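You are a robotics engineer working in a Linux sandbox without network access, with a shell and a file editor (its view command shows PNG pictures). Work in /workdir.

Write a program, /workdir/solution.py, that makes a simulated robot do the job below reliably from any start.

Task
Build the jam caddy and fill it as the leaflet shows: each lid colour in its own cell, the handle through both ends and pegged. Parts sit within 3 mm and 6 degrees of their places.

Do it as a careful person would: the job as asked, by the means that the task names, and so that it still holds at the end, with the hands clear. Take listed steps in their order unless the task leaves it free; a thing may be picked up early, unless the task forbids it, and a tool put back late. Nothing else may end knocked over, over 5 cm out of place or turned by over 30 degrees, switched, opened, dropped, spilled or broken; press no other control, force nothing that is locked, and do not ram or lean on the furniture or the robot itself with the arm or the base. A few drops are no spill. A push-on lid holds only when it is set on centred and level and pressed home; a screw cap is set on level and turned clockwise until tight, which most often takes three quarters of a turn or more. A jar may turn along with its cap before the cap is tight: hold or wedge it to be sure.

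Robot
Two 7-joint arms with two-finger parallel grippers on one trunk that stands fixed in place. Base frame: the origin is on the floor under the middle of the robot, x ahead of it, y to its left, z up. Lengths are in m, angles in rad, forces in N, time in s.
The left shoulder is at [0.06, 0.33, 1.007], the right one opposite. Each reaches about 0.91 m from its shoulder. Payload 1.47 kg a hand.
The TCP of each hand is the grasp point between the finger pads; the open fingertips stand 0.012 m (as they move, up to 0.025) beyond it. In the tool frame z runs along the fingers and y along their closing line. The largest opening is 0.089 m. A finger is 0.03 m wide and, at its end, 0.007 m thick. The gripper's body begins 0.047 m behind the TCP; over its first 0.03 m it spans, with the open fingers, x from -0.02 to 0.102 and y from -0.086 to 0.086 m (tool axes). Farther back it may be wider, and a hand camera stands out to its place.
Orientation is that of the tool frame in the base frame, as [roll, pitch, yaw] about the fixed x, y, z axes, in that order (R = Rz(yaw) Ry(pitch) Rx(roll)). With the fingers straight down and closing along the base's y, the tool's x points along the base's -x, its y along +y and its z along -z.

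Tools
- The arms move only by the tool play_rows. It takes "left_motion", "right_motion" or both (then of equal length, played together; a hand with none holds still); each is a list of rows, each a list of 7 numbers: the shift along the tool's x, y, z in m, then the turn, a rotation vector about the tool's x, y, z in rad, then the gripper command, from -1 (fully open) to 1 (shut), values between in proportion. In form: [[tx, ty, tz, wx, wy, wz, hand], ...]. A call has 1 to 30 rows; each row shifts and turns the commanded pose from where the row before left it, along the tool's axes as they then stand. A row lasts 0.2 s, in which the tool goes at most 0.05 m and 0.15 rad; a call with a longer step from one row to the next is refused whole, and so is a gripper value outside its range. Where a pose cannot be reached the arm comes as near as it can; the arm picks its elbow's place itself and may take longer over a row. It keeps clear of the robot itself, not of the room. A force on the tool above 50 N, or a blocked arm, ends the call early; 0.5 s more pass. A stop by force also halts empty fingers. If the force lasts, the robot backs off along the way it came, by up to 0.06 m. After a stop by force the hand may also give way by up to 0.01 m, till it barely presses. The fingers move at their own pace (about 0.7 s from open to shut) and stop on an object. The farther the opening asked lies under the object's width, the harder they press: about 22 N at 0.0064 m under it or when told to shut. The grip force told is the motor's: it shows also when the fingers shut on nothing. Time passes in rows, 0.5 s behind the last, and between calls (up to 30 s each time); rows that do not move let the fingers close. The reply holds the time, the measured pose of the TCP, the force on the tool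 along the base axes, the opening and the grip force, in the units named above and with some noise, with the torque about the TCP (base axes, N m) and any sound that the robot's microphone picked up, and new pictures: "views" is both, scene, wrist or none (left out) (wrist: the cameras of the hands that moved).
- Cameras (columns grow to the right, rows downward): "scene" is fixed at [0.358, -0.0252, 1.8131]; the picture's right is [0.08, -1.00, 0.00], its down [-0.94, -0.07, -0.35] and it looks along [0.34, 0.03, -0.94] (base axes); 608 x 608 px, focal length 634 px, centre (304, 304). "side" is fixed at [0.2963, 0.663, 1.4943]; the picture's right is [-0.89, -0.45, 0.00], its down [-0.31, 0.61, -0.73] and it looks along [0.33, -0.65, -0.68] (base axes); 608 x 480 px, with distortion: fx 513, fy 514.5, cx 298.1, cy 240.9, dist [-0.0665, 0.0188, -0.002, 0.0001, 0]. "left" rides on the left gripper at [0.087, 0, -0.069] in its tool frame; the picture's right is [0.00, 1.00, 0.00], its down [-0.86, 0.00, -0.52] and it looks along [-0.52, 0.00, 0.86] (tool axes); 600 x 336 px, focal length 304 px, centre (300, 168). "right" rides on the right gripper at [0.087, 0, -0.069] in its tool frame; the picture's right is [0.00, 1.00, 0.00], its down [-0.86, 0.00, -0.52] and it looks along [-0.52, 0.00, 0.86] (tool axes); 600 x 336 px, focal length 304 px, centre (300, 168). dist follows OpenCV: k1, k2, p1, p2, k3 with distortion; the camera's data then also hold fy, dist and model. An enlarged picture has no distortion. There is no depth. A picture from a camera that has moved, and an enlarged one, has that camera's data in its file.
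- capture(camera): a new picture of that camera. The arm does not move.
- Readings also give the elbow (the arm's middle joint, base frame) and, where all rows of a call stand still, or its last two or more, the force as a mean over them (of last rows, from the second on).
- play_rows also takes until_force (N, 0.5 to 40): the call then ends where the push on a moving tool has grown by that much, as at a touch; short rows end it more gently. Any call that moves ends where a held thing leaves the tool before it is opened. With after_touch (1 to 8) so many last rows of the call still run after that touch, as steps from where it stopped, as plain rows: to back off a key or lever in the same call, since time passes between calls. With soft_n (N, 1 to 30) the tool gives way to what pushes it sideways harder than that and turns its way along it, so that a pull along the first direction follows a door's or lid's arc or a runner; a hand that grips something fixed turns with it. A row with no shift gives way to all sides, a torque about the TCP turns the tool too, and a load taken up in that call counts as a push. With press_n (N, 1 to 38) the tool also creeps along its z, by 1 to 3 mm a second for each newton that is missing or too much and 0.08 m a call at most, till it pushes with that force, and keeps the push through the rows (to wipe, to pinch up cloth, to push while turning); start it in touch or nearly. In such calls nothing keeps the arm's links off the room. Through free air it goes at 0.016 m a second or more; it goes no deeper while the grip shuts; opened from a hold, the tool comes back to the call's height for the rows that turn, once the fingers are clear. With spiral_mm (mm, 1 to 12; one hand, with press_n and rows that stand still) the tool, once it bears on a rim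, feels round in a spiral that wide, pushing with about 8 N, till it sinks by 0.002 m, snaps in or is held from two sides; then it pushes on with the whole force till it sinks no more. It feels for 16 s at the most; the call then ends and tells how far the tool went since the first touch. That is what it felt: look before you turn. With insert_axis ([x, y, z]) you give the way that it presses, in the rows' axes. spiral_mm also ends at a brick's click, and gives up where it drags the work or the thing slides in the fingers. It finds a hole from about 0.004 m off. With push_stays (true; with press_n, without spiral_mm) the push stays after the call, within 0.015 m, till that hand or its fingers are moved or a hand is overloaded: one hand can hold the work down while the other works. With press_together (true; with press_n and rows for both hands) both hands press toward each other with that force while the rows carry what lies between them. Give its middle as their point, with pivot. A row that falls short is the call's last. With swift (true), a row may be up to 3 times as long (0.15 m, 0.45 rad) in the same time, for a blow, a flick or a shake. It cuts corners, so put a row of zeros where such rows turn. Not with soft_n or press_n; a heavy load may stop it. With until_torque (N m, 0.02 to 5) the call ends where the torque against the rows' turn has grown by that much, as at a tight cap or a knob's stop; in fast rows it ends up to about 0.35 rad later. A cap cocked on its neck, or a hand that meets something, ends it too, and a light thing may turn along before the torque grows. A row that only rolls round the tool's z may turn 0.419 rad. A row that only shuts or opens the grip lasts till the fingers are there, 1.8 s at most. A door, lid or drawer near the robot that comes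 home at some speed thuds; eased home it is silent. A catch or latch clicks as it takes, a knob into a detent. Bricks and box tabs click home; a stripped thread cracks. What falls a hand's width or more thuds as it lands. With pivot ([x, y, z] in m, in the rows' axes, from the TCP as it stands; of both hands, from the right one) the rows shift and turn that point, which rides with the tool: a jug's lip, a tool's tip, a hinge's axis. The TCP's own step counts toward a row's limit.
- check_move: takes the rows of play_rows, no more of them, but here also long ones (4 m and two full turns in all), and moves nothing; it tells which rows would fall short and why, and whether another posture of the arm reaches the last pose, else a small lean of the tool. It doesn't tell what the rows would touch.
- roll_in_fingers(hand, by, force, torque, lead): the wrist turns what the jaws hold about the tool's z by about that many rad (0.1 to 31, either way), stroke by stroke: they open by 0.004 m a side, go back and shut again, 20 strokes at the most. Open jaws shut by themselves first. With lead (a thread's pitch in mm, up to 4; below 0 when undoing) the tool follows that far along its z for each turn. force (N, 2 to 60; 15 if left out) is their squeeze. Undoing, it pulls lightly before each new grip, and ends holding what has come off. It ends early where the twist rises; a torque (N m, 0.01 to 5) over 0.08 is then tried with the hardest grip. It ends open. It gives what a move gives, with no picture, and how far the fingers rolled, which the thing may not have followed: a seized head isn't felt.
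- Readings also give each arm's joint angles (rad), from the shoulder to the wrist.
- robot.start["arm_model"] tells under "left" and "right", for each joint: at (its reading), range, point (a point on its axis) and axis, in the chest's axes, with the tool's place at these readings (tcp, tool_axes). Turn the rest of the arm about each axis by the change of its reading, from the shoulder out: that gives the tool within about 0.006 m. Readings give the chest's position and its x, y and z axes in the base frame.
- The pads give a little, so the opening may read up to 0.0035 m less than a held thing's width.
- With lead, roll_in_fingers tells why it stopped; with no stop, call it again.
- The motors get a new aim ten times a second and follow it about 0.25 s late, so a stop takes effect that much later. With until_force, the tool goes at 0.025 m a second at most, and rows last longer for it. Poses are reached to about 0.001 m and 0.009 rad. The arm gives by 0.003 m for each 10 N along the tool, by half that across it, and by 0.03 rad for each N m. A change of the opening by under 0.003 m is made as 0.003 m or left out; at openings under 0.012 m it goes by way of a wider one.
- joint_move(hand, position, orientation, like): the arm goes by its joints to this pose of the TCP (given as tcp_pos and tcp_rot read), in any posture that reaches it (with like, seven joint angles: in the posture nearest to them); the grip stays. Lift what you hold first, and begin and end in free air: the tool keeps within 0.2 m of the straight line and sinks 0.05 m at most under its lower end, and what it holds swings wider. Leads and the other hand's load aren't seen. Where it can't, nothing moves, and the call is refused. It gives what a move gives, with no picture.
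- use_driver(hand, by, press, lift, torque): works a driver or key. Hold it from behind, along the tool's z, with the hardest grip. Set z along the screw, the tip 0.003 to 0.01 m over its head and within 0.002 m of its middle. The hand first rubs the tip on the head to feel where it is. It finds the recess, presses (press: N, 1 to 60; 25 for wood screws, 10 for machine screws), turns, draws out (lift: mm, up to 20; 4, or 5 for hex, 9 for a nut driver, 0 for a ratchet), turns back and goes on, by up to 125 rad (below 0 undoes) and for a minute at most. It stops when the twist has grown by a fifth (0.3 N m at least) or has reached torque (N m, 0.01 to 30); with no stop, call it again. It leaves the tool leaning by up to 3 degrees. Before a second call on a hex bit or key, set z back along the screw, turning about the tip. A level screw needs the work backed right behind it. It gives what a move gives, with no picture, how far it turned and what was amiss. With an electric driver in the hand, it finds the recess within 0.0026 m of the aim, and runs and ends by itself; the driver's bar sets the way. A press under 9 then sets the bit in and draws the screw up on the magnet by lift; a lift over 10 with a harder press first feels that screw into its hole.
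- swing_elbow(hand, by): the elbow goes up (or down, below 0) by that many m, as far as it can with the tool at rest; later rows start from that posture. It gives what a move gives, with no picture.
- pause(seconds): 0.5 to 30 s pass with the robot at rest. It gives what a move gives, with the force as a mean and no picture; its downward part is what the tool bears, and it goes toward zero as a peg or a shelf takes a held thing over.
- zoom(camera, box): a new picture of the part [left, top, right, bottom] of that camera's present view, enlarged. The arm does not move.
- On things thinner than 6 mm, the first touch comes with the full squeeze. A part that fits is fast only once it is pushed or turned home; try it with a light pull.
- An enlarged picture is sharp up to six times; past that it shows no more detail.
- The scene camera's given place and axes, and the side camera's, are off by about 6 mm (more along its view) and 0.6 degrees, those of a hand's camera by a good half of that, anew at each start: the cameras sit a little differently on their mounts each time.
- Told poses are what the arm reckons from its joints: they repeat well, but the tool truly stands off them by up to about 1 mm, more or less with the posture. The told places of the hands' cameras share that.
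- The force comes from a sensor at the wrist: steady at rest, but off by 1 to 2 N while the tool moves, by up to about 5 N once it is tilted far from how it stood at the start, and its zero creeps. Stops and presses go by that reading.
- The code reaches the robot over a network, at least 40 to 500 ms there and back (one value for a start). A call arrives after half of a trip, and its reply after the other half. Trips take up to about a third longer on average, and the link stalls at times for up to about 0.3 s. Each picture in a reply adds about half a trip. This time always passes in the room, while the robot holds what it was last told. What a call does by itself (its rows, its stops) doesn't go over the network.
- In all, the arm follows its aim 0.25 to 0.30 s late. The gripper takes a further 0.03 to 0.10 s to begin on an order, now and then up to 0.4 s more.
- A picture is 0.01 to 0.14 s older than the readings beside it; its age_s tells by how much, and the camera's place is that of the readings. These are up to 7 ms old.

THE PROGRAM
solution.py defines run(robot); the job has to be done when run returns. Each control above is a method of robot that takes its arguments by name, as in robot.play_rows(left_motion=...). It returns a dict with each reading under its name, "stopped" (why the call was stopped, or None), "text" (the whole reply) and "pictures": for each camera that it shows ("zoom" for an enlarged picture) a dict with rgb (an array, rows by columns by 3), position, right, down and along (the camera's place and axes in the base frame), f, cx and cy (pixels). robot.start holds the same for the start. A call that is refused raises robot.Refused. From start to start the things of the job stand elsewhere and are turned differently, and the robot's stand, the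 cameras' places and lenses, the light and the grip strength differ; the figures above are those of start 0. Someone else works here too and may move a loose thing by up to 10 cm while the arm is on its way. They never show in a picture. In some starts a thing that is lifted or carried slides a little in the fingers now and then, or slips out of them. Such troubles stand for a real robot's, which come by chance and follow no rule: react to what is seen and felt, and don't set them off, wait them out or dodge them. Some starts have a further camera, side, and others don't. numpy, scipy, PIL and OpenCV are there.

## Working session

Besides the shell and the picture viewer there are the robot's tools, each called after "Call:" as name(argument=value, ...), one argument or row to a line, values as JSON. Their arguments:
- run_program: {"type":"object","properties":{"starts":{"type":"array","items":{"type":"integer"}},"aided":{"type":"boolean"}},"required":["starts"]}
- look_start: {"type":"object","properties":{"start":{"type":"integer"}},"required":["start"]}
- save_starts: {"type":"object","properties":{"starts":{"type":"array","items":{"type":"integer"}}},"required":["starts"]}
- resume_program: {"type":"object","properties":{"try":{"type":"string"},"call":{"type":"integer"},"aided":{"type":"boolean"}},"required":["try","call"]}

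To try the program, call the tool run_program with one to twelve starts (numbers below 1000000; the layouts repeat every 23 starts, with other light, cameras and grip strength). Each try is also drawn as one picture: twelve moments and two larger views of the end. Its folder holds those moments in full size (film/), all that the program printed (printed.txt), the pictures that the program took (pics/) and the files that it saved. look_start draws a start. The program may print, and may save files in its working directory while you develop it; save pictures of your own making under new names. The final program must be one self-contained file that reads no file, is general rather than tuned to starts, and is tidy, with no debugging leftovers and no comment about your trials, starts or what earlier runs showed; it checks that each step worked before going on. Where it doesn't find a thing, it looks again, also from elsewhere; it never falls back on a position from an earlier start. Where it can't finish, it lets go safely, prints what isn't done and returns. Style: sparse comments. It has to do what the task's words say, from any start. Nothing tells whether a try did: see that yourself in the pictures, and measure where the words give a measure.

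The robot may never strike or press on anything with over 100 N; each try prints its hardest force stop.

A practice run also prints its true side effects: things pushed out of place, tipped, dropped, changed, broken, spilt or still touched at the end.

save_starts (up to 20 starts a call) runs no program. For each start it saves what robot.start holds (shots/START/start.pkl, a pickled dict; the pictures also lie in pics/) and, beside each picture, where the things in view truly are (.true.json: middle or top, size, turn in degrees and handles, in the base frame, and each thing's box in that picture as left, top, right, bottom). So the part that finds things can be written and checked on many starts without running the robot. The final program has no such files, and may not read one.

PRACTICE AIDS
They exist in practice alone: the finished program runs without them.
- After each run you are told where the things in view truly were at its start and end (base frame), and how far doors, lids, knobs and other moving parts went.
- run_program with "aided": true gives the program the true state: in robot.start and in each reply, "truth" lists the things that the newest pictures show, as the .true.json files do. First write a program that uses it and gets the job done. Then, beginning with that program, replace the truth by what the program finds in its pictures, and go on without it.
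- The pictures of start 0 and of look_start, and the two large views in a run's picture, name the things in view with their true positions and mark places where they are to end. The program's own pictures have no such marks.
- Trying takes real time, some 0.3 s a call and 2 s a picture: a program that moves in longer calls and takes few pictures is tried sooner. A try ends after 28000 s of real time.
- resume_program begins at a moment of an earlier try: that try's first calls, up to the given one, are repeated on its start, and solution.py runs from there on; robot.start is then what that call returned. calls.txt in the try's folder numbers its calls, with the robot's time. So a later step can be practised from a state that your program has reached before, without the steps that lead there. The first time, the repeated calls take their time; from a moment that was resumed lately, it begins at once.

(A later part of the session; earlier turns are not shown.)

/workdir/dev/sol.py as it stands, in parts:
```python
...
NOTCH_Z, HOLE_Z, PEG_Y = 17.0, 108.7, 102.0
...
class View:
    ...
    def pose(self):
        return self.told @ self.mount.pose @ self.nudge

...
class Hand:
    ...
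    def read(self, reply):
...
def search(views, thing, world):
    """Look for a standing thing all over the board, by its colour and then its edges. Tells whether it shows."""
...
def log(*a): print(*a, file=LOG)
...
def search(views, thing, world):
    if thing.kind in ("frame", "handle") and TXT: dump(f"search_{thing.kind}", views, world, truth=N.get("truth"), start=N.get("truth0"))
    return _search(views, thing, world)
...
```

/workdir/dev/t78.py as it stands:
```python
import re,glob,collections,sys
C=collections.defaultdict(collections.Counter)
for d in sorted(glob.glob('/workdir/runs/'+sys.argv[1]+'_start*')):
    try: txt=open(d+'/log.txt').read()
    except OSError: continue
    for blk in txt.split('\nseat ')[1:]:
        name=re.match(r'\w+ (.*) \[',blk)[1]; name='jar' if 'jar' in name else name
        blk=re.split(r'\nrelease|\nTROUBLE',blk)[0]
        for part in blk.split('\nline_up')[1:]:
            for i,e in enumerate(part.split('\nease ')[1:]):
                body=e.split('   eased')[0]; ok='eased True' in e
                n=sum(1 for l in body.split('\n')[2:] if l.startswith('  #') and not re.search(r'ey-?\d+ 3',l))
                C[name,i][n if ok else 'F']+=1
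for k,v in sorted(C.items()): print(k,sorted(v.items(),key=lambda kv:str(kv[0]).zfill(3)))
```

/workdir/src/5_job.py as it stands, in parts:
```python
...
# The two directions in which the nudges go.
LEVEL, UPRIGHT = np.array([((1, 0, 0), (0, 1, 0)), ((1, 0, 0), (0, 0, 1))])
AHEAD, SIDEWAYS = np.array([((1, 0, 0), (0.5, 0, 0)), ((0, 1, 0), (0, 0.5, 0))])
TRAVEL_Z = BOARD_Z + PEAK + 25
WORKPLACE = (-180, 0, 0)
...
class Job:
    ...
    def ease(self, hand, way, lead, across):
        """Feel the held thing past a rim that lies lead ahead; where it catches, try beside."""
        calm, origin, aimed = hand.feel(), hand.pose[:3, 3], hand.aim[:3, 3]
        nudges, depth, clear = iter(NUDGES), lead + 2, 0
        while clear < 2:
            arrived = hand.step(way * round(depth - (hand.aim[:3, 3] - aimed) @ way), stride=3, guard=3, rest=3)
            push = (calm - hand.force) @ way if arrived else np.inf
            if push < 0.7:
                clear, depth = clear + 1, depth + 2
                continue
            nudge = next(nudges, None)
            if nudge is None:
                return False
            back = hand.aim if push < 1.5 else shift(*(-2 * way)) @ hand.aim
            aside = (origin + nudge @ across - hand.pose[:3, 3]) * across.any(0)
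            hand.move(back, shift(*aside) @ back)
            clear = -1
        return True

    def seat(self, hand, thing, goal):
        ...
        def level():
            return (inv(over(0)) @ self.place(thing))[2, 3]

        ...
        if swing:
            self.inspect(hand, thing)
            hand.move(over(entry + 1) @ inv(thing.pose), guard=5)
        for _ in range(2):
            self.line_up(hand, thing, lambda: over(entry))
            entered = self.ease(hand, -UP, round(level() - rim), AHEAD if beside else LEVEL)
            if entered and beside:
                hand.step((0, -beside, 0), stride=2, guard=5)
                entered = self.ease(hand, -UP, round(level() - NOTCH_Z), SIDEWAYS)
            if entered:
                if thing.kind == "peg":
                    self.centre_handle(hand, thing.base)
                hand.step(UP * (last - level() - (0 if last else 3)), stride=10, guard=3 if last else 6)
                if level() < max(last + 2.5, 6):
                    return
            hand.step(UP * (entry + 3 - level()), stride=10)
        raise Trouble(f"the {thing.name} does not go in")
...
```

```bash
cd /workdir
python dev/t78.py '030' | tail -20; cat dev/lg.sh; cat dev/lp.sh; sed -n 1,244p src/9_dev.py | grep -n "def \|^[a-zA-Z]" | head -60
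```

```text
('jar', 0) [(0, 72)]
('long divider', 0) [(0, 7), (1, 4), (2, 1)]
('peg', 0) [(0, 22), (1, 1), (2, 1), (4, 1)]
('short divider', 0) [(0, 19), (1, 1), (2, 6), (3, 1), (6, 1)]
('short divider', 1) [(0, 16), (1, 4), (3, 1), ('F', 4), (11, 3)]
('slat', 0) [(0, 10), (1, 2), (2, 6), (3, 3), (4, 2), (6, 1), ('F', 1)]
#!/bin/bash
# lg.sh RUN FROM_PATTERN [N lines]: compact log
grep -A${3:-60} -m1 -E "$2" /workdir/runs/$1/log.txt | sed -E 's/ +/ /g; s/play_ //; s/ sp[-0-9]+ j7 [-0-9.]+ ey[-0-9]+//; s/\[ /[/g; s/ \]/]/g; s/stopped in row [0-9]+ \((left|right) hand\)/STOP/; s/: the force on the tool changed.*//' | cut -c1-200
#!/bin/bash
# lp.sh RUN PATTERN N : very compact log
/workdir/dev/lg.sh $1 "$2" 900 | grep -v -E "${4:-XXXX}|^ ?(choose|seat|line_up|release|ease )" | sed -E 's/frame [0-9.]+\/[0-9.]+ d\[[^]]*\]//; s/(\/[0-9]+)\.[0-9]+/\1/g; s/ nudge.*//; s/ held.*//; s/ \[call.*//; s/h(-?[0-9]+)\.[0-9]+/h\1/; s/(t[0-9]+)\.[0-9]\)/\1)/; s/(\.[0-9])[0-9]/\1/g' | cut -c1-130 | head -$3
4:import pickle, re, sys, time, copy, traceback
5:np.set_printoptions(precision=2, suppress=True, linewidth=200)
6:LOG = open("log.txt", "w", buffering=1) if not sys.modules.get("tools") else sys.stdout
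7:TXT = open("texts.txt", "w", buffering=1) if not sys.modules.get("tools") else None
8:N = {"call": 0, "fit": 0, "view": 0, "t0": time.time()}
9:def log(*a): print(*a, file=LOG)
10:def p4(T): return f"({T[0,3]:.1f},{T[1,3]:.1f},{T[2,3]:.1f} h{heading(T):.2f} t{tilt(T):.1f})"
12:def call(self, name, **k):
21:Rig.call = call
23:def look(self, *a, **k):
25:Rig.look = look
26:def strip(v):
28:def dump(name, views, world, **more):
33:QUIET = [0]
34:def fit(views, used, world, free, reaches=FINE):
44:def settle(views, thing, world, starts, spread):
52:def sight(view, thing, world, reach=0):
57:def search(views, thing, world):
61:def register(views, frame, world):
69:def recognise(views, thing, world, pixels):
78:def traced(name):
80:    def g(self, *a, **k):
90:for n in "survey find_parts draw_frame_near calibrate calibrate_scene seat release set_in choose choose_anyhow thread take_end centre_handle review line_up ease locate recover hand_over clear_hands check_frame set_down finish".split():
92:def tinit(self, *a): log("TROUBLE", *a); Exception.__init__(self, *a)
93:Trouble.__init__ = tinit
95:def insist(self, step, *a):
99:Job.insist = insist
103:import os, json, glob
104:PLAN = {}
106:def init(self, robot):
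114:Job.__init__ = init
116:def play(self, steps, guard=None):
129:Hand.play = play
131:def call2(self, name, **k):
135:Rig.call = call2
137:def insist2(self, step, *a):
147:Job.insist = insist2
149:def run2(self):
155:Job.run = run2
157:def find2(self):
162:Job.find_parts = find2
164:def review2(self, peg):
172:            def again(p):
178:Job.review = review2
182:def insist3(self, step, *a):
196:Job.insist = insist3
199:def _views(d, rig):
206:def revive(self, run, name):
217:    def add(name, base, goal):
236:def init2(self, robot):
241:        def __getattr__(s, k): return start | {k: v for k, v in robot.start.items() if k != "pictures"} if k == "start" else getattr(robot, k)
244:Job.__init__ = init2
```

```bash
cd /workdir && cat dev/t78.py; grep -n -E "TROUBLE|set_in|ease|^ ?seat" runs/030_start129/log.txt | cut -c1-150 | sed -n 1,60p
```

```text
import re,glob,collections,sys
C=collections.defaultdict(collections.Counter)
for d in sorted(glob.glob('/workdir/runs/'+sys.argv[1]+'_start*')):
    try: txt=open(d+'/log.txt').read()
    except OSError: continue
    for blk in txt.split('\nseat ')[1:]:
        name=re.match(r'\w+ (.*) \[',blk)[1]; name='jar' if 'jar' in name else name
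        blk=re.split(r'\nrelease|\nTROUBLE',blk)[0]
        for part in blk.split('\nline_up')[1:]:
            for i,e in enumerate(part.split('\nease ')[1:]):
                body=e.split('   eased')[0]; ok='eased True' in e
                n=sum(1 for l in body.split('\n')[2:] if l.startswith('  #') and not re.search(r'ey-?\d+ 3',l))
                C[name,i][n if ok else 'F']+=1
for k,v in sorted(C.items()): print(k,sorted(v.items(),key=lambda kv:str(kv[0]).zfill(3)))
67:set_in slat [call 52, 320s]
81:seat left slat [call 63, 375s]
93:ease left [call 72, 416s]
101:   eased True
103:release left frame [call 80, 462s]
112:set_in slat [call 86, 478s]
124:seat left slat [call 95, 516s]
138:ease left [call 105, 558s]
151:   eased True
153:release left frame [call 118, 621s]
162:set_in long divider [call 124, 638s]
174:seat left long divider [call 133, 672s]
192:ease left [call 147, 738s]
196:   eased True
198:release left frame [call 151, 761s]
207:set_in short divider [call 157, 775s]
220:seat left short divider [call 167, 810s]
232:ease left [call 177, 860s]
236:   eased True
238:ease left [call 181, 880s]
265:   eased False
279:ease left [call 219, 1043s]
283:   eased True
285:ease left [call 223, 1058s]
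312:   eased False
314:TROUBLE the short divider does not go in
327:set_in short divider [call 259, 1236s]
330:seat left short divider [call 261, 1255s]
343:ease left [call 272, 1305s]
347:   eased True
349:ease left [call 276, 1316s]
356:   eased True
358:release left long divider [call 283, 1341s]
367:set_in short divider [call 289, 1355s]
379:seat left short divider [call 298, 1393s]
400:ease left [call 315, 1474s]
411:   eased True
413:ease left [call 326, 1532s]
420:   eased True
422:release left long divider [call 333, 1565s]
431:set_in purple jar [call 339, 1580s]
445:seat right purple jar [call 350, 1631s]
458:ease right [call 361, 1689s]
462:   eased True
464:release right frame [call 365, 1723s]
472:set_in orange jar [call 371, 1745s]
484:seat right orange jar [call 380, 1800s]
498:ease right [call 391, 1864s]
502:   eased True
504:release right frame [call 395, 1891s]
512:set_in red jar [call 401, 1913s]
525:seat right red jar [call 411, 1965s]
540:ease right [call 422, 2034s]
544:   eased True
546:release right frame [call 426, 2057s]
553:set_in yellow jar [call 432, 2077s]
566:seat right yellow jar [call 442, 2131s]
582:ease right [call 454, 2186s]
586:   eased True
588:release right frame [call 458, 2206s]
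```

```bash
cd /workdir && cat src/3_arm.py
```

```text
# ---------------------------------------------------------------- the robot

UPPER_ARM, FOREARM, WRIST_BACK, WRIST_SIDE = 297.7, 351.2, 247.0, 76.0


class Trouble(Exception):
    """A step that could not be finished."""


def tool(yaw, lean=0.0):
    """Fingers down. At yaw 90 the camera is on the right, at 180 on the far side; leaning raises it."""
    return turn(z=yaw) @ POINT_DOWN @ turn(y=lean)


def raised(T, height):
    return shift(z=height) @ T


def withdrawn(T, distance, slant=False):
    """The tool drawn back as straight up as its pads allow, or slantwise along its fingers."""
    way = -T[:3, 2] if slant else UP - T[2, 1] * T[:3, 1]
    return shift(*(distance * way / norm(way))) @ T


def camera_at(eye, target, yaw):
    """The tool's pose that points its camera from the eye at the target."""
    along = unit(target - eye)
    right = turn(z=yaw)[:3, 1]
    right = unit(right - along * (right @ along))
    T = shift(*eye)
    T[:3, :3] = np.c_[right, np.cross(along, right), along]
    return T @ inv(HAND_CAMERA)


def steps_between(A, B, stride):
    """Poses from A to B; the hand turns by way of yaw 180, where the wrist has room."""
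    a, b = heading(A) % 360, heading(B) % 360
    RA, RB = turn(z=-a) @ shift(*-A[:3, 3]) @ A, turn(z=-b) @ shift(*-B[:3, 3]) @ B
    angle = abs(b - a) + norm(untwist(inv(RA) @ RB)[3:])
    count = max(1, int(np.ceil(max(norm(B[:3, 3] - A[:3, 3]) / stride, angle / 7.5))))
    return [shift(*(A[:3, 3] + t * (B[:3, 3] - A[:3, 3]))) @ turn(z=a + t * (b - a)) @ blend(RA, RB, t)
            for t in np.arange(1, count + 1) / count]


class Hand:
    def __init__(self, rig, side, start):
        self.rig, self.side, self.sign = rig, side, 1 if side == "left" else -1
        self.shoulder = (np.array(start["chest position"]) + start["arm_model"][side]["point"][1]) * 1000
        self.command, self.load, self.width = -1.0, None, 0.0
        self.read(start)
        self.aim = self.pose

    def read(self, reply):
        if f"{self.side}_tcp_pos" in reply:
            self.pose = shift(*np.array(reply[f"{self.side}_tcp_pos"]) * 1000)
            self.pose[:3, :3] = Rotation.from_euler("xyz", reply[f"{self.side}_tcp_rot"]).as_matrix()
            self.opening = reply[f"{self.side}_width"] * 1000
            self.force = np.array(reply.get(f"{self.side}_mean force", reply[f"{self.side}_ft_force"]))
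            self.joints = np.array(reply[f"{self.side}_joint angles"])
            self.elbow = np.array(reply[f"{self.side}_elbow"]) * 1000

    def wrist(self, T):
        """From the shoulder to the end of the forearm."""
        back = apply(T, (0, 0, -WRIST_BACK)) - self.shoulder
        return back - WRIST_SIDE * unit(back - T[:3, 2] * (back @ T[:3, 2]))

    def spare_reach(self, T):
        return UPPER_ARM + FOREARM - norm(self.wrist(T))

    def wrist_bend(self, T):
        """The angle from the forearm to the tool, with the elbow on top. Near 0 the arm flails."""
        wrist = self.wrist(T)
        length = norm(wrist)
        corner = np.arccos(np.clip((length ** 2 + FOREARM ** 2 - UPPER_ARM ** 2) / (2 * length * FOREARM), -1, 1))
        pitch = np.arcsin(wrist[2] / length) - corner - 0.22
        return np.degrees(np.arccos(np.r_[np.cos(pitch) * unit(wrist[:2]), np.sin(pitch)] @ T[:3, 2]))

    def bearing(self, T):
        x, y, _ = apply(T, (0, 0, -WRIST_BACK)) - self.shoulder
        return np.degrees(np.arctan2(y, x))

    def wrist_turn(self, T):
        return heading(T) % 360 - 180 - self.bearing(T)

    def within_reach(self, T):
        while self.spare_reach(T) < 15:
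            T = shift(*(5 * unit(self.shoulder[:2] - T[:2, 3]))) @ T
        return T

    def play(self, steps, guard=None):
        """Play rows. Tells whether they ended at a touch."""
        rows = [[*map(float, s[:3] / 1000), *map(float, np.radians(s[3:])), self.command] for s in steps]
        options = {f"{self.side}_motion": rows} | ({"until_force": guard} if guard else {})
        stopped = self.rig.call("play_rows", **options)["stopped"] or ""
        if self.load and ("left the tool" in stopped or self.opening < self.width / 2):
            self.aim, thing, self.load = self.pose, self.load, None
            raise Trouble(f"the {thing.name} has slipped from the fingers")
        if "blocked" in stopped or (stopped and not guard and "left the tool" not in stopped):
            self.aim = self.pose
            raise Trouble(f"the {self.side} arm has met something")
        return bool(stopped)

    def move(self, *poses, stride=40.0, guard=None, rest=0):
        """Go through the poses, stopping at a push of guard newtons. Tells whether the hand got there."""
        path = [self.aim]
        for T in poses:
            path += steps_between(path[-1], T, stride)
        steps = [untwist(inv(A) @ B) for A, B in zip(path, path[1:])] + rest * [np.zeros(6)]
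        stopped = any(self.play(steps[i:i + 30], guard) for i in range(0, len(steps), 30))
        passed = [blend(A, B, t) for A, B in zip(path, path[1:]) for t in np.linspace(0, 1, 41)] if stopped else path[-1:]
        aim = min(passed, key=lambda T: norm(untwist(inv(T) @ self.pose)))
        miss = untwist(inv(aim) @ self.pose)
        on_track = norm(miss[:3]) < 3.5 and norm(miss[3:]) < 1.5
        self.aim = aim if on_track else self.pose
        return on_track and not stopped

    def step(self, by, **options):
        return self.move(shift(*by) @ self.aim, **options)

    def trim(self, T, point, way):
        """Bring a point of the tool as near to its place, across way, as the arm's steps of a millimetre allow."""
        for _ in range(2):
            angles = untwist(T @ inv(self.pose))[3:]
            angles[np.abs(angles) < 0.33] = 0
            swing = turn(*angles)
            off = apply(T, point) - self.pose[:3, 3] - apply(swing, self.pose[:3, :3] @ point)
            off = np.where(np.abs(off) < 0.6 + np.abs(way), 0, np.round(off))
            if not (off.any() or angles.any()):
                break
            self.move(shift(*(self.aim[:3, 3] + off)) @ swing @ shift(*-self.aim[:3, 3]) @ self.aim, guard=5)

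    def feel(self):
        self.play(np.zeros((3, 6)))
        return self.force

    def grip(self, opening):
        self.command = float(np.clip(1 - 2 * opening / OPEN, -1, 1))
        self.play(np.zeros((1, 6)))

    def pinch(self, width, loosely=False):
        """Shut the fingers. Tells whether something of that width is between them; if not, they open again."""
        before = self.opening
        self.grip(0)
        least, most = (2.5, width + 6) if loosely else (max(width - 3.5, width / 2), width + 2)
        if least < self.opening < most:
            return True
        self.grip(before)
        return False

    def hold(self, thing, pose):
        thing.parent, thing.pose, self.load, self.width = self.side, pose, thing, self.opening

    def tuck(self):
        """Raise an elbow that has drifted outward."""
        outward = self.sign * unit(np.cross(UP, self.wrist(self.pose)))
        if (self.elbow - self.shoulder) @ outward > 50:
            self.rig.call("swing_elbow", hand=self.side, by=0.1)

    def repose(self, T):
        """Go to T by the joints, ending with the elbow on top."""
        turns = np.radians([-self.bearing(T), self.wrist_turn(T)]) * self.sign
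        try:
            self.rig.call("joint_move", hand=self.side, position=(T[:3, 3] / 1000).tolist(),
                          orientation=Rotation.from_matrix(T[:3, :3]).as_euler("xyz").tolist(),
                          like=[float(turns[0]), 0.0, 0.0, 1.8, 0.0, 1.3, float(turns[1])])
        except Trouble:
            return False
        self.aim = self.pose
        return norm(self.pose[:3, 3] - T[:3, 3]) < 10


class Rig:
    def __init__(self, robot):
        self.robot = robot
        self.hands = {side: Hand(self, side, robot.start) for side in ("left", "right")}
        self.mounts = {camera: Mount() for camera in ("scene", "left", "right")}
        self.lenses = {camera: View(camera, robot.start["pictures"][camera], mount, {})
                       for camera, mount in self.mounts.items()}

    def call(self, name, **arguments):
        try:
            reply = getattr(self.robot, name)(**arguments)
        except self.robot.Refused as refusal:
            raise Trouble(f"a call was refused ({refusal})") from refusal
        for hand in self.hands.values():
            hand.read(reply)
        return reply

    def look(self, camera, points=None, most=4.0):
        """A new picture, enlarged onto the points if any are given."""
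        lens = self.lenses[camera]
        size = lens.size
        if points is not None:
            if camera in self.hands:
                lens.told = self.hands[camera].pose @ HAND_CAMERA
            uv = lens.project(points)[0].clip(0, lens.size)
            low, high = uv.min(0), uv.max(0)
            size = lens.size * np.clip(((high - low + 16) / lens.size).max(), 1 / most, 1)
        if size[0] < 0.9 * lens.size[0]:
            corner = ((low + high - size) / 2).clip(0, lens.size - size)
            reply = self.call("zoom", camera=camera, box=[int(round(v)) for v in (*corner, *(corner + size))])
            picture = reply["pictures"]["zoom"]
        else:
            picture = self.call("capture", camera=camera)["pictures"][camera]
        view = View(camera, picture, lens.mount, {s: (h.pose, h.opening) for s, h in self.hands.items()}, lens.cream)
        lens.cream = view.cream
        return view
```

```bash
cd /workdir && sed -n 220,420p runs/030_start129/log.txt | sed -E 's/ +/ /g; s/play_ //; s/ sp[-0-9]+ j7 [-0-9.]+ ey[-0-9]+//; s/\[ /[/g; s/ \]/]/g; s/stopped in row [0-9]+ \((left|right) hand\)/STOP/; s/: the force on the tool changed.*//' | cut -c1-170 | sed -n '1,62p;108,140p'
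```

```text
seat left short divider [call 167, 810s]
 #168 l (591.1,-111.3,929.8 h179.89 t164.8) w5.9 F[-0.3 -0.3 -0.1] 
 fit22 frame 0.84/1450.5 d[0.11 0.05 -0.15 -0. -0. -0.01] nudge 0.28 1.56 0.52
 fit23 frame 0.84/1451.5 d[-0.07 -0.02 -0.01 -0. -0. 0.] long divider 0.96/291.5 d[0.03 -0.03 0.05 -0. -0.09 -0.01] short divider 0.82/280.5 d[0.06 0.02 -0.03 -0.01 -0.06
 #172 l (592.6,-112.3,839.3 h179.97 t163.7) w5.9 F[-0.3 -0.9 0.] 
 #173 l (591.8,-112.3,819.9 h179.97 t163.8) w5.9 F[-0.1 -0.4 0.2] 5 
line_up left short divider [call 173, 843s]
 settle frame 0.63 0.71 d[1.66 -0.62 0.99 -0. -0. -0.05]
 fit24 frame 0.86/1129.5 d[-1.3 0.48 -0.3 0. -0. 0.03] nudge 0.36 1.08 0.48
 fit25 frame 0.86/1130.0 d[-0.04 0.01 -0.03 0. -0. 0.01] long divider 0.95/262.0 d[0.04 -0.01 -0.02 0. -0.02 -0.01] short divider 0.89/216.5 d[-0.02 0.05 -0.04 0.08 0.06 
 #177 l (591.8,-112.4,820.2 h179.88 t163.6) w5.9 F[-0.2 -0.5 0.] 5 
 lined [-0.44 -0.21 0.82 0.01 -0.09 -0.09]
ease left [call 177, 860s]
 #178 l (591.8,-112.4,820.2 h179.88 t163.6) w5.9 F[-0.12 -0.49 0.09] 
 #179 l (591.8,-111.8,813.1 h179.88 t163.7) w5.9 F[-0.21 -0.47 0.02] 3 
 #180 l (591.9,-111.6,811.1 h179.88 t163.7) w5.9 F[-0.06 -0.42 0.14] 3 
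 eased True
 #181 l (592.6,-116.1,811.2 h179.88 t163.6) w5.9 F[-0.2 -0.3 0.] 5 
ease left [call 181, 880s]
 #182 l (592.4,-116.0,811.1 h179.88 t163.7) w5.9 F[-0.13 -0.3 -0.02] 
 #183 l (592.6,-116.1,798.6 h179.88 t163.7) w5.9 F[-1.75 0.55 3.19] 3 STOP
 #184 l (592.8,-114.8,800.7 h179.99 t163.7) w5.9 F[-0.1 -0.4 0.] 
 #185 l (592.7,-115.2,797.7 h179.88 t163.7) w5.9 F[-0.8 -0.2 0.] 3 STOP
 #186 l (593.2,-117.7,800.3 h179.91 t163.7) w5.9 F[-0.7 -0.5 0.] 
 #187 l (593.3,-117.8,799.1 h179.88 t163.6) w5.9 F[-0.4 -0.5 0.4] 3 STOP
 #188 l (593.3,-115.7,800.7 h179.88 t163.7) w5.9 F[-0.6 -0.5 -0.1] 
 #189 l (593.4,-115.7,798.0 h179.88 t163.7) w5.9 F[-0.6 -0.3 0.5] 3 STOP
 #190 l (593.3,-117.0,800.5 h179.88 t163.7) w5.9 F[-0.2 -0.5 0.1] 
 #191 l (593.3,-116.4,798.2 h179.99 t163.7) w5.9 F[-0.3 -0.1 0.3] 3 STOP
 #192 l (593.6,-115.0,800.6 h179.88 t163.7) w5.9 F[-0.4 -0.6 0.1] 
 #193 l (593.5,-115.0,798.1 h179.88 t163.6) w5.9 F[-0.2 -0.7 0.6] 3 STOP
 #194 l (593.2,-116.9,799.8 h179.88 t163.7) w5.9 F[0.1 -0.6 0.1] 
 #195 l (593.4,-116.7,798.6 h179.88 t163.7) w5.9 F[-0.3 -0.1 0.6] 3 STOP
 #196 l (593.6,-116.9,800.7 h179.88 t163.7) w5.9 F[0.1 -0.4 0.] 
 #197 l (593.8,-116.5,798.2 h179.99 t163.7) w5.9 F[-0.2 -0.2 0.2] 3 STOP
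 #198 l (593.8,-116.1,800.6 h179.88 t163.7) w5.9 F[-0.2 -0.2 0.] 
 #199 l (593.5,-115.9,797.7 h179.88 t163.7) w5.9 F[-1.78 0.51 2.57] 3 STOP
 #200 l (593.8,-114.5,800.2 h179.88 t163.7) w5.9 F[-0.5 -0.7 0.] 
 #201 l (593.9,-115.0,798.1 h179.88 t163.6) w5.9 F[-1.44 -0.41 2.49] 3 STOP
 #202 l (594.2,-117.8,799.4 h179.88 t163.7) w5.9 F[-0.4 -0.4 0.2] 
 #203 l (594.2,-117.9,798.9 h179.88 t163.6) w5.9 F[-0.3 -0.6 0.5] 3 STOP
 #204 l (594.2,-114.8,800.5 h179.88 t163.7) w5.9 F[-0.6 -0.7 0.2] 
 #205 l (594.0,-115.1,797.9 h179.88 t163.6) w5.9 F[-0.2 -0.9 0.4] 3 STOP
 #206 l (593.5,-117.1,800.0 h179.88 t163.7) w5.9 F[-0.2 -0.4 -0.1] 
 #207 l (594.1,-116.4,798.0 h179.88 t163.6) w5.9 F[-1.18 0.74 1.96] 3 STOP
 eased False
 #208 l (593.8,-116.4,822.0 h179.91 t163.7) w5.9 F[-0.5 -0.5 -0.2] 
line_up left short divider [call 208, 1003s]
 settle frame 0.55 0.54 d[1.22 -0.3 -0.15 -0. -0. 0.24]
 fit26 frame 0.88/1130.0 d[-0.02 0.04 -0.09 0. -0. 0.03] nudge 0.21 1.29 0.56
 fit27 frame 0.87/1126.0 d[-0.04 -0.03 -0.02 0. -0. 0.01] long divider 0.95/254.0 d[0.07 0.01 -0.02 0. -0.06 -0.01] short divider 0.87/216.5 d[-0.01 -0.01 -0.01 -0.04 0.0
 #212 l (595.8,-114.7,819.4 h-179.51 t163.8) w5.9 F[-0.3 -0.4 0.1] 5 
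 #213 l (592.4,-112.4,819.4 h-179.53 t164.3) w5.9 F[-0.4 0. -0.1] 5 
 #214 l (593.3,-112.6,819.7 h-179.57 t164.5) w5.9 F[-0.5 -0.4 0.] 5 
 fit28 frame 0.87/1117.0 d[0.06 -0.03 -0.04 0. -0. -0.01] nudge 0.19 1.45 0.61
 fit29 frame 0.87/1116.0 d[-0.02 -0.02 -0.01 0. -0. 0.01] long divider 0.96/255.5 d[0.03 -0.01 -0.02 0. -0.01 -0.02] short divider 0.91/220.5 d[0.01 0.01 -0.05 -0. -0. -0
 #218 l (593.4,-112.1,819.4 h-179.61 t164.0) w5.9 F[-0.4 -0.4 0.] 5 
 #219 l (593.3,-113.2,819.8 h-179.61 t164.0) w5.9 F[-0.4 -0.3 0.] 5 
 lined [-0.4 0.39 0.15 -0.05 0.28 0.2]
ease left [call 219, 1043s]
 #220 l (593.3,-113.1,819.6 h-179.61 t164.0) w5.9 F[-0.32 -0.42 0.06] 
 #221 l (593.3,-113.5,813.4 h-179.61 t164.0) w5.9 F[-0.36 -0.53 0.14] 3 
set_in short divider [call 259, 1236s]
 #260 r (528.1,-262.7,967.9 h83.68 t160.1) w88.8 F[0.3 -0.2 0.1] 
 #261 r (541.5,-275.2,974.9 h63.90 t157.9) w88.8 F[0.3 0. 0.] 
seat left short divider [call 261, 1255s]
 #262 l (595.3,-113.8,926.9 h-179.47 t164.0) w5.9 F[-0.3 -0.3 0.] 
 fit30 frame 0.85/1457.5 d[0.15 0.06 -0.08 -0. -0. -0.03] nudge 0.23 1.59 0.56
 settle short divider 0.81 0.89 d[-0.15 1.19 -0.56 0.74 -0.04 0.08]
 fit31 frame 0.85/1457.5 d[-0.03 0.03 0.01 -0. -0. -0.] long divider 0.95/291.5 d[-0.07 -0.02 0.07 0. 0.06 -0.03] short divider 0.81/285.0 d[-0.02 0.06 -0.01 0.06 0.04 0.
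 #266 l (596.4,-112.5,838.3 h-179.83 t163.2) w5.9 F[-0.4 -0.2 -0.1] 
 #267 l (596.5,-113.1,819.8 h-179.83 t163.2) w5.9 F[-0.3 -0.4 -0.1] 5 
line_up left short divider [call 267, 1282s]
 fit32 frame 0.87/1131.0 d[0.12 -0.02 0.01 0. -0. -0.] nudge 0.16 1.40 0.62
 fit33 frame 0.86/1131.0 d[-0.02 -0.01 -0. 0. -0. 0.01] long divider 0.96/258.5 d[0.06 -0.01 -0.02 -0. -0.07 0.03] short divider 0.91/215.5 d[0. -0.04 -0.02 -0.03 0.03 -0
 #271 l (595.6,-112.6,820.0 h-179.31 t163.2) w5.9 F[-0.2 -0.2 0.2] 5 
 #272 l (595.5,-113.9,820.4 h-179.31 t163.2) w5.9 F[-0.3 -0.2 0.1] 5 
 lined [-0.69 -0.34 0.87 0.07 0.07 0.02]
ease left [call 272, 1305s]
 #273 l (595.5,-113.7,820.3 h-179.31 t163.2) w5.9 F[-0.28 -0.15 0.03] 
 #274 l (595.6,-114.0,813.0 h-179.31 t163.2) w5.9 F[-0.26 -0.28 -0.01] 3 
 #275 l (595.7,-113.8,811.1 h-179.31 t163.2) w5.9 F[-0.28 -0.23 0.08] 3 
 eased True
 #276 l (594.9,-118.3,811.0 h-179.31 t163.2) w5.9 F[-0.4 -0.2 0.] 5 
ease left [call 276, 1316s]
 #277 l (595.0,-118.0,811.1 h-179.31 t163.2) w5.9 F[-0.32 -0.21 0.09] 
 #278 l (595.5,-118.7,799.0 h-179.29 t163.0) w5.9 F[-1.4 0.56 2.99] 3 STOP
 #279 l (595.9,-116.5,801.2 h-179.29 t163.0) w5.9 F[-0.3 -0.2 0.1] 
 #280 l (595.7,-116.9,796.6 h-179.29 t163.0) w5.9 F[-0.66 0.02 0.66] 3 
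 #281 l (595.9,-116.7,794.6 h-179.29 t163.0) w5.9 F[-0.17 -0.15 0.06] 3 
 #282 l (595.7,-116.8,792.8 h-179.29 t163.0) w5.9 F[-0.27 -0.28 0.1] 3 
 eased True
 #283 l (596.0,-117.1,783.6 h-179.29 t163.0) w5.9 F[-0.5 0.2 0.4] 6 STOP
release left long divider [call 283, 1341s]
 #284 l (596.0,-117.2,783.7 h-179.29 t163.0) w14.1 F[-0.4 -0.07 0.25] 
```

```bash
cd /workdir && cat > dev/t82.py <<'E'
import re,glob,sys
import numpy as np
def pos(l):
    m=re.search(r'\(([-0-9.]+),([-0-9.]+),([-0-9.]+) h',l); return np.array([float(v) for v in m.groups()])
def F(l): return np.array([float(v) for v in re.search(r'F\[([^]]*)\]',l)[1].split()])
for d in sorted(glob.glob('/workdir/runs/'+sys.argv[1]+'_start*')):
    txt=open(d+'/log.txt').read()
    for blk in txt.split('\nseat ')[1:]:
        if 'short divider' not in blk.split('\n')[0]: continue
        blk=re.split(r'\nrelease|\nTROUBLE',blk)[0]
        for part in blk.split('\nline_up')[1:]:
            es=part.split('\nease ')[1:]
            if len(es)<2: continue
            a=[l for l in es[0].split('   eased')[0].split('\n') if l.startswith('  #')]
            b=[l for l in es[1].split('   eased')[0].split('\n') if l.startswith('  #')]
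            p0=pos(a[0]); s=pos(a[-1]); o=pos(b[0]); side=np.sign(o[1]-s[1])
            lined=[float(v) for v in re.findall(r'lined \[([^]]*)\]',part)[-1].split()]
            tries=[l for l in b[1:] if re.search(r'ey-?\d+ 3',l)]
            out=[]
            for l in tries:
                p=pos(l); f=F(l)[2]-F(b[0])[2]
                out.append(f"{p[0]-s[0]:+.1f},{p[1]-p0[1]-4*side:+.1f}{'!' if 'STOP' in l else '*' if f>.7 else ''}")
            print(d[-3:], 'L%+.1f,%+.1f'%tuple(lined[:2]), 'S%+.1f'%(s[0]-p0[0]), 'n%d'%(len(a)-3), 'OK' if 'eased True' in es[1] else 'FAIL', ' '.join(out[:-1] if 'eased True' in es[1] else out))
E
python dev/t82.py 030
```

```text
127 L-0.2,-0.3 S-0.7 n0 OK -0.1,-0.6
127 L+0.4,+0.6 S-0.1 n0 OK +0.4,-0.1
128 L-0.0,+0.4 S+0.2 n0 OK -0.3,+0.1
128 L-0.1,-0.0 S-0.2 n0 OK -0.1,+0.5
129 L-0.4,-0.2 S+0.1 n0 FAIL +0.7,+0.3* +0.8,+1.2 +1.4,-1.4 +1.5,+0.7 +1.4,+0.0 +1.6,+1.4 +1.5,-0.3 +1.9,-0.1 +1.6,+0.5* +2.0,+1.4* +2.3,-1.5 +2.1,+1.3 +2.2,+0.0*
129 L-0.4,+0.4 S+0.1 n0 FAIL +0.7,+0.3 +0.6,+0.4* +1.4,-1.9* +2.0,+0.4* +1.6,-1.1* +1.8,+1.1 +2.3,-2.4 +2.7,-0.5 +2.7,+0.1 +3.0,+1.8* +2.8,-2.5 +3.1,+0.6 +3.2,-1.1
129 L-0.7,-0.3 S+0.2 n0 OK -0.2,-1.0* +0.0,+0.8 +0.2,+1.0
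129 L-0.2,-0.3 S+0.5 n7 OK +0.2,-0.6* -0.4,+0.8 -0.1,+0.9
130 L-0.0,+0.3 S+0.0 n0 OK +0.3,+0.0
130 L-0.1,-0.2 S-0.6 n6 OK -0.3,+0.4
131 L+0.1,+0.4 S+0.3 n0 FAIL +0.5,-0.3* +1.0,+0.8* +0.8,-1.4* +1.4,-0.1* +1.4,-1.1* +1.5,+1.2 +1.2,-2.1* +1.5,-1.2* +1.2,+0.1 +1.5,+1.5* +1.7,-3.4* +1.8,+0.7 +1.5,-1.0*
131 L+0.3,-0.8 S-1.3 n14 OK +0.2,-0.9* +0.1,-0.9* -0.3,-2.1* -0.4,-0.5 -0.4,-0.6
131 L-0.4,-0.0 S+0.2 n0 OK +0.0,+0.1* +0.3,+0.9* +0.2,-1.3 +0.3,+0.7 +0.4,-0.1 +0.5,+1.5* +0.4,-1.3 +0.6,+0.0 +0.6,-0.1* +0.8,+2.1 +0.6,-2.0 +0.8,+1.0 +0.8,+0.9
132 L-0.2,+0.5 S+0.2 n0 OK -0.3,+0.0
132 L+0.1,-1.4 S-0.9 n6 OK +0.0,-0.3
138 L+0.3,+0.8 S+0.8 n3 OK +0.4,-0.2
138 L+0.2,-0.7 S-1.5 n5 OK +0.5,-0.3
139 L+0.2,-0.4 S-0.5 n0 OK +0.3,-0.7
139 L-0.5,-0.4 S-0.6 n6 OK +0.2,-0.3 +0.7,-0.1* +0.4,-0.2 +0.5,-0.2
140 L-0.4,+0.7 S+0.1 n0 OK +0.7,-0.4 +0.9,+1.3 +1.0,+1.2
140 L+0.1,+0.4 S-0.1 n0 FAIL +0.6,-0.3* +1.0,-0.7* +1.9,-2.2 +1.9,-0.5 +1.6,-1.1* +2.3,+0.1 +2.2,-2.5 +2.3,-1.3 +2.4,-0.2 +2.9,+0.1* +2.4,-3.0 +2.8,-0.3 +3.2,-2.4
140 L-0.1,+0.2 S-0.2 n0 OK +0.4,+0.4* +1.0,+1.4* +1.0,-0.3* +1.1,+0.9 +1.1,-0.2* +1.0,+1.9 +1.0,+1.9 +1.2,-1.6 +1.5,-0.1 +1.5,+0.8 +1.7,+2.5 +2.3,-1.5 +1.8,+1.0 +1.7,+0.7
141 L-0.1,+0.4 S-0.1 n0 OK +0.6,-0.2
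141 L+0.8,-0.5 S-0.7 n5 OK -0.1,-0.4
142 L-0.0,-0.6 S-0.3 n5 OK -0.7,+0.1
142 L-0.5,+0.1 S-0.3 n0 OK +0.7,+0.6* +0.9,+1.2* +1.0,-0.8* +1.2,+1.1* +0.9,+0.2* +1.2,+1.4* +1.6,-1.3* +1.7,+0.0 +1.7,+0.5* +2.0,+2.5* +1.9,-1.9* +1.4,+1.4 +1.4,+1.4
143 L+0.5,+0.1 S+0.3 n0 OK +0.0,+0.0
143 L+0.4,-0.0 S-0.2 n0 OK +0.3,+0.1
```

```bash
cd /workdir && cat dev/ed.py && python - <<'E'
import sys; sys.path.insert(0,'dev')
s=open('src/5_job.py').read()
def sub(a,b):
    global s
    assert s.count(a)==1,a
    s=s.replace(a,b)
sub('''LEVEL, UPRIGHT = np.array([((1, 0, 0), (0, 1, 0)), ((1, 0, 0), (0, 0, 1))])
AHEAD, SIDEWAYS = np.array([((1, 0, 0), (0.5, 0, 0)), ((0, 1, 0), (0, 0.5, 0))])
''','''LEVEL, UPRIGHT, AHEAD = np.array([((-1, 0, 0), (0, 1, 0)), ((1, 0, 0), (0, 0, 1)), ((-1, 0, 0), (-0.5, 0, 0))])
''')
sub("aside = (origin + nudge @ across - hand.pose[:3, 3]) * across.any(0)","aside = (origin + nudge @ across - hand.pose[:3, 3]) * (np.abs(way) < 0.5)")
sub("round(level() - NOTCH_Z), SIDEWAYS)","round(level() - NOTCH_Z), LEVEL)")
open('src/5_job.py','w').write(s)
E
grep -n -E "TROUBLE|^set_in|eased|recover|locate|hand_over" runs/030_start129/log.txt | cut -c1-110 | sed -n '26,80p'; grep -n -o -E "^ *fit[0-9]+|short divider [0-9.]+/[0-9.]+ d\[[^]]*\]" runs/030_start129/log.txt | tail -3
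```

```text
def sub(f,*pairs):
    f='/workdir/src/'+f; s=open(f).read()
    for a,b in pairs:
        assert s.count(a)==1,(f,a,s.count(a))
        s=s.replace(a,b)
    open(f,'w').write(s)
def between(f,a,b,new):
    f='/workdir/src/'+f; s=open(f).read(); i=s.index(a); j=s.index(b,i); open(f,'w').write(s[:i]+new+s[j:])
586:   eased True
596:set_in blue jar [call 464, 2222s]
626:   eased True
635:set_in green jar [call 494, 2358s]
654:TROUBLE the green jar has slipped from the fingers
669:set_in green jar [call 521, 2469s]
670:recover green jar [call 521, 2469s]
674:locate green jar [call 524, 2474s]
714:   eased True
724:set_in handle [call 569, 2702s]
760:   eased True
772:   eased True
796:set_in peg [call 624, 2977s]
810:TROUBLE the peg has slipped from the fingers
824:set_in peg [call 647, 3072s]
825:recover peg [call 647, 3072s]
827:locate peg [call 650, 3078s]
875:   eased True
886:set_in peg [call 701, 3289s]
917:   eased True
934: fit107
938: fit108
939: fit109
```

```bash
cd /workdir && ls runs/030_start129 | tr '\n' ' ' | cut -c1-600; echo; ls runs/030_start129/film; sed -n 10,32p src/9_dev.py; sed -n 126,136p src/9_dev.py
```

```text
calls.txt carve167.pkl carve211.pkl film film.png fit001.pkl fit002.pkl fit003.pkl fit004.pkl fit005.pkl fit006.pkl fit007.pkl fit008.pkl fit009.pkl fit010.pkl fit011.pkl fit012.pkl fit013.pkl fit014.pkl fit015.pkl fit016.pkl fit017.pkl fit018.pkl fit019.pkl fit020.pkl fit021.pkl fit022.pkl fit023.pkl fit024.pkl fit025.pkl fit026.pkl fit027.pkl fit028.pkl fit029.pkl fit030.pkl fit031.pkl fit032.pkl fit033.pkl fit034.pkl fit035.pkl fit036.pkl fit037.pkl fit038.pkl fit039.pkl fit040.pkl fit041.pkl fit042.pkl fit043.pkl fit044.pkl fit045.pkl fit046.pkl fit047.pkl fit048.pkl fit049.pkl fit050.pkl 

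00_0s.png
01_31s.png
02_72s.png
03_166s.png
04_239s.png
05_332s.png
06_455s.png
07_628s.png
08_817s.png
09_1010s.png
10_1185s.png
11_1370s.png
def p4(T): return f"({T[0,3]:.1f},{T[1,3]:.1f},{T[2,3]:.1f} h{heading(T):.2f} t{tilt(T):.1f})"
_call = Rig.call
def call(self, name, **k):
    r = _call(self, name, **k); N["call"] += 1
    if name not in ("capture", "zoom"):
        h = self.hands[k.get("hand") or ("left" if "left_motion" in k else "right")]
        snd = [l for l in r["text"].split("\n") if re.match(r"\s*(sound|heard|micro|note|warn)", l, re.I)]
        log(f"  #{N['call']} {name[:5]} {h.side[0]} {p4(h.pose)} w{h.opening:.1f} F{h.force} sp{h.spare_reach(h.pose):.0f} j7 {h.joints[6]:.1f} ey{h.elbow[1]:.0f}",
            k.get("until_force", ""), (r["stopped"] or "")[:75], r.get("heard") or "")
        N["text"] = r["text"]; TXT.write(f"#{N['call']} {sorted(set(r) - set(self.robot.start))} {r['text']}\n")
    return r
Rig.call = call
_look = Rig.look
def look(self, *a, **k):
    v = _look(self, *a, **k); N["view"] += 1; v.id = N["view"]; return v
Rig.look = look
def strip(v):
    return dict(camera=v.camera, rgb=cv2.imencode(".png", v.rgb)[1], told=v.told, f=v.f, centre=v.centre, hands=v.hands, cream=v.cream, mount=v.mount.pose, nudge=v.nudge)
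def dump(name, views, world, **more):
    idx = {id(t): i for i, t in enumerate(world)}
    W = [(t.kind, t.pose, t.colour, idx.get(id(t.parent), t.parent) if isinstance(t.parent, Thing) else t.parent, [k for k, s in HOLDERS.items() if s is t.shape]) for t in world]
    pickle.dump(dict(views=[strip(v) for v in views], world=W, **more), open(name + ".pkl", "wb"))
_fit = fit
            self.aim, self.load = self.pose, None
            log("DROP", t.name, p4(job.place(t))); raise Trouble(f"the {t.name} has slipped from the fingers")
    return _play(self, steps, guard)
Hand.play = play
_call2 = Rig.call
def call2(self, name, **k):
    r = _call2(self, name, **k)
    if r.get("truth"): N["truth"] = r["truth"]
    return r
Rig.call = call2
_insist2 = Job.insist
```

```bash
cd /workdir && f() { sed -E 's/ +/ /g; s/play_ //; s/ sp[-0-9]+ j7 [-0-9.]+ ey[-0-9]+//; s/\[ /[/g; s/ \]/]/g; s/stopped in row [0-9]+ \((left|right) hand\)/STOP/; s/: the force on the tool changed.*//' | cut -c1-190; }; sed -n 606,660p runs/030_start129/log.txt | f; echo ...; sed -n 700,723p runs/030_start129/log.txt | f
```

```text
 #472 r (693.0,-451.1,829.3 h-161.16 t159.7) w45.5 F[0.3 0.4 -1.3] 12 
 #473 r (693.1,-450.7,879.2 h-161.16 t159.7) w45.5 F[0.2 0.2 -1.3] 
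seat right blue jar [call 473, 2266s]
 #474 r (666.9,-95.8,958.3 h-74.40 t160.1) w45.5 F[-0.1 0.3 -1.3] 
 #475 swing r (667.0,-96.3,958.0 h-74.51 t160.1) w45.5 F[0.1 0.4 -1.4] 
 fit68 frame 0.88/1221.0 d[1.95 -0.12 0.32 -0. -0. -0.04] nudge 0.36 1.56 0.73
 settle blue jar 0.65 0.92 d[-0.37 1.56 -0.36 0.23 -0.02 0.]
 fit69 frame 0.87/1222.0 d[-0.22 0.03 0. -0. -0. -0.03] blue jar 0.68/307.0 d[-0.11 0.13 0.16 0.22 0.1 0.01] nudge 0.36 1.50 0.83
 #479 r (668.1,-94.5,876.4 h-74.42 t159.7) w45.5 F[0.3 0.3 -0.7] 
 #480 r (667.7,-94.2,856.3 h-74.35 t159.7) w45.5 F[0.2 0.4 -1.] 5 
line_up right blue jar [call 480, 2299s]
 settle frame 0.67 0.39 d[-1.64 -0.05 -0.38 0. -0. -0.01]
 fit70 frame 0.84/1018.0 d[0.98 0.11 0.25 -0. 0. -0.08] nudge 0.28 1.13 0.30
 fit71 frame 0.84/1015.5 d[0.08 0.06 0.01 -0. 0. -0.] blue jar 0.79/295.0 d[0.04 -0.07 0.03 -0.04 -0.11 -0.01] nudge 0.28 1.38 0.52
 #484 r (667.2,-94.0,857.1 h-74.84 t159.5) w45.5 F[0.3 0.5 -1.] 5 
 lined [-0.57 -0.1 1.45 -0.17 -0.03 -0.11]
ease right [call 484, 2317s]
 #485 r (667.1,-94.0,857.1 h-74.84 t159.5) w45.5 F[0.27 0.48 -1.04] 
 #486 r (667.1,-94.4,845.8 h-74.84 t159.5) w45.5 F[0.29 0.22 -1.02] 3 
 #487 r (667.0,-94.2,843.7 h-74.84 t159.5) w45.5 F[0.2 0.25 -0.98] 3 
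 eased True
 #488 r (667.5,-93.7,812.0 h-74.88 t159.5) w45.5 F[0.2 0.5 0.2] 6 STOP
release right frame [call 488, 2340s]
 #489 r (667.2,-94.6,812.1 h-74.88 t159.5) w53.3 F[0.28 0.4 0.38] 
 #490 r (667.5,-94.5,862.6 h-74.88 t159.5) w53.3 F[0.1 0.3 0.] 
 #491 r (667.6,-94.6,862.3 h-74.88 t159.5) w88.8 F[0.21 0.29 0.04] 
 fit72 frame 0.83/1044.0 d[1.59 0.14 0.18 0. -0. 0.01] nudge 0.23 1.31 0.46
 fit73 frame 0.86/1043.0 d[-0.04 -0.15 0.31 0. -0. -0.05] blue jar 0.88/234.9899494936612 d[0.08 -0.28 0.27 0.29 -0.14 -0.03] nudge 0.48 1.51 0.90
 => blue jar (30.9,0.6,8.2 h0.00 t0.5) misfit 1.0
set_in green jar [call 494, 2358s]
choose green jar [call 494, 2358s]
 -> right 45.0 (609.2,-376.3,803.6 h-100.91 t160.0) slant False held [-17.55 -0. 71. -116.4 116.4 -20.53]
 #495 l (544.1,104.8,974.1 h-64.46 t157.5) w88.4 F[-1.2 0.5 -0.4] 
 #496 r (610.1,-376.0,877.7 h-100.87 t159.9) w88.8 F[0. 0.5 0.2] 
 sight152 green jar r30 True 0.94 0.84 (610.8,-368.3,730.6 h3.87 t0.0) moved 0.5
 #498 r (610.0,-376.3,878.0 h-100.87 t159.9) w60.7 F[0.21 0.35 0.14] 
 #499 r (610.5,-376.4,838.5 h-100.81 t159.9) w60.7 F[0.1 0.3 -0.3] 
 sight153 green jar r0 True 0.94 0.89 (610.6,-368.5,730.5 h3.84 t0.0) moved 0.3
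 #501 r (609.6,-376.0,803.0 h-100.81 t159.9) w60.7 F[0.1 0.3 0.2] 6 
 #502 r (609.6,-376.2,803.3 h-100.85 t159.9) w45.5 F[0.14 0.38 0.27] 
 #503 r (610.1,-376.3,828.0 h-100.91 t160.0) w45.5 F[0. 0.3 -1.2] 12 
 #504 r (609.4,-376.0,878.8 h-100.87 t160.0) w45.5 F[0.4 0.1 -1.2] 
seat right green jar [call 504, 2401s]
 #505 r (666.7,-40.8,957.6 h-74.50 t159.8) w45.1 F[0.1 0.3 -1.1] 
 fit74 frame 0.83/1244.0 d[1.44 0.15 0.37 -0. -0. 0.04] nudge 0.37 1.28 0.49
 settle green jar 0.67 0.83 d[-0.17 0.13 -3.4 0.13 -0.12 -0.01]
 fit75 frame 0.83/1251.5 d[-0.04 0.11 0.09 -0. -0. -0.04] green jar 0.73/292.0 d[-0.05 0.16 -0. 0.04 -0.03 -0.02] nudge 0.46 1.53 0.65
 #509 r (667.3,-39.9,879.5 h-74.44 t159.9) w0.0 F[-0.1 0.4 0.2] STOP: the held thing left the tool; the commanded 
TROUBLE the green jar has slipped from the fingers
clear_hands [call 509, 2429s]
 #510 r (667.2,-39.8,879.5 h-74.46 t160.0) w20.0 F[0.07 0.34 0.32] 
 #511 r (666.8,-40.1,911.8 h-74.46 t160.0) w20.0 F[0.1 0.3 0.2] 10 
 #512 r (399.8,-150.3,907.6 h-90.10 t179.8) w20.0 F[0.2 0.3 0.2] 
 #513 joint r (400.2,-150.0,849.5 h-89.99 t179.9) w20.0 F[0.2 0.2 0.2] 
 #514 r (400.1,-150.0,849.8 h-90.10 t179.9) w88.8 F[0.28 0.29 0.28] 
...
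 #551 r (666.8,-40.0,957.6 h-74.51 t160.1) w45.9 F[0.2 0.2 -1.1] 
 fit76 frame 0.85/1258.5 d[1.45 0.2 0.3 -0. -0. 0.] nudge 0.32 1.26 0.40
 settle green jar 0.67 0.85 d[-0.66 -1.6 1.28 -0.06 0.01 -0.]
 fit77 frame 0.85/1257.0 d[-0.23 0.03 0.03 -0. -0. 0.] green jar 0.73/298.0 d[-0.18 0.23 -0.14 -0. 0.11 -0.] nudge 0.38 1.12 0.53
 #555 r (666.9,-42.2,876.7 h-74.51 t160.1) w45.9 F[0.4 0.2 -1.2] 
 #556 r (667.4,-41.9,858.0 h-74.51 t160.1) w45.9 F[0.3 0.1 -1.1] 5 
line_up right green jar [call 556, 2658s]
 fit78 frame 0.77/1120.0 d[1.42 0.16 0.17 -0. -0. 0.04] nudge 0.21 1.07 0.18
 fit79 frame 0.78/1119.5 d[0.23 0.07 0.15 -0. -0. 0.02] green jar 0.78/201.0 d[-0.23 -0.43 0.43 -0.07 0.13 -0.] nudge 0.42 1.23 0.32
 lined [0.09 0.35 0.67 -0.04 0.23 0.09]
ease right [call 559, 2664s]
 #560 r (667.4,-42.0,858.2 h-74.51 t160.1) w45.9 F[0.21 0.28 -1.07] 
 #561 r (667.0,-41.9,847.0 h-74.51 t160.1) w45.9 F[0.27 0.3 -0.93] 3 
 #562 r (667.0,-41.8,844.8 h-74.51 t160.1) w45.9 F[0.37 0.33 -1.05] 3 
 eased True
 #563 r (667.2,-41.6,813.9 h-74.51 t160.2) w45.5 F[-0.9 -0.1 3.8] 6 
release right frame [call 563, 2683s]
 #564 r (667.2,-41.7,814.0 h-74.51 t160.1) w54.0 F[0.33 0.42 0.48] 
 #565 r (667.0,-42.0,861.2 h-74.51 t160.2) w54.0 F[0.6 0.2 0.1] 
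 #566 r (667.0,-41.8,861.2 h-74.51 t160.1) w88.8 F[0.47 0.33 0.21] 
 settle frame 0.69 0.40 d[-1.66 -0.09 -0.28 -0. -0. -0.01]
 fit80 frame 0.78/1129.0 d[1.82 0.19 0.19 -0. -0. 0.] nudge 0.29 1.47 0.21
 fit81 frame 0.78/1125.5 d[-0.06 0.08 0.2 -0. -0. -0.03] green jar 0.94/130.0 d[0.02 -0.54 0.47 -0.02 -0.2 -0.04] nudge 0.43 1.66 0.40
 => green jar (31.1,56.8,8.3 h0.00 t0.4) misfit 1.3
```

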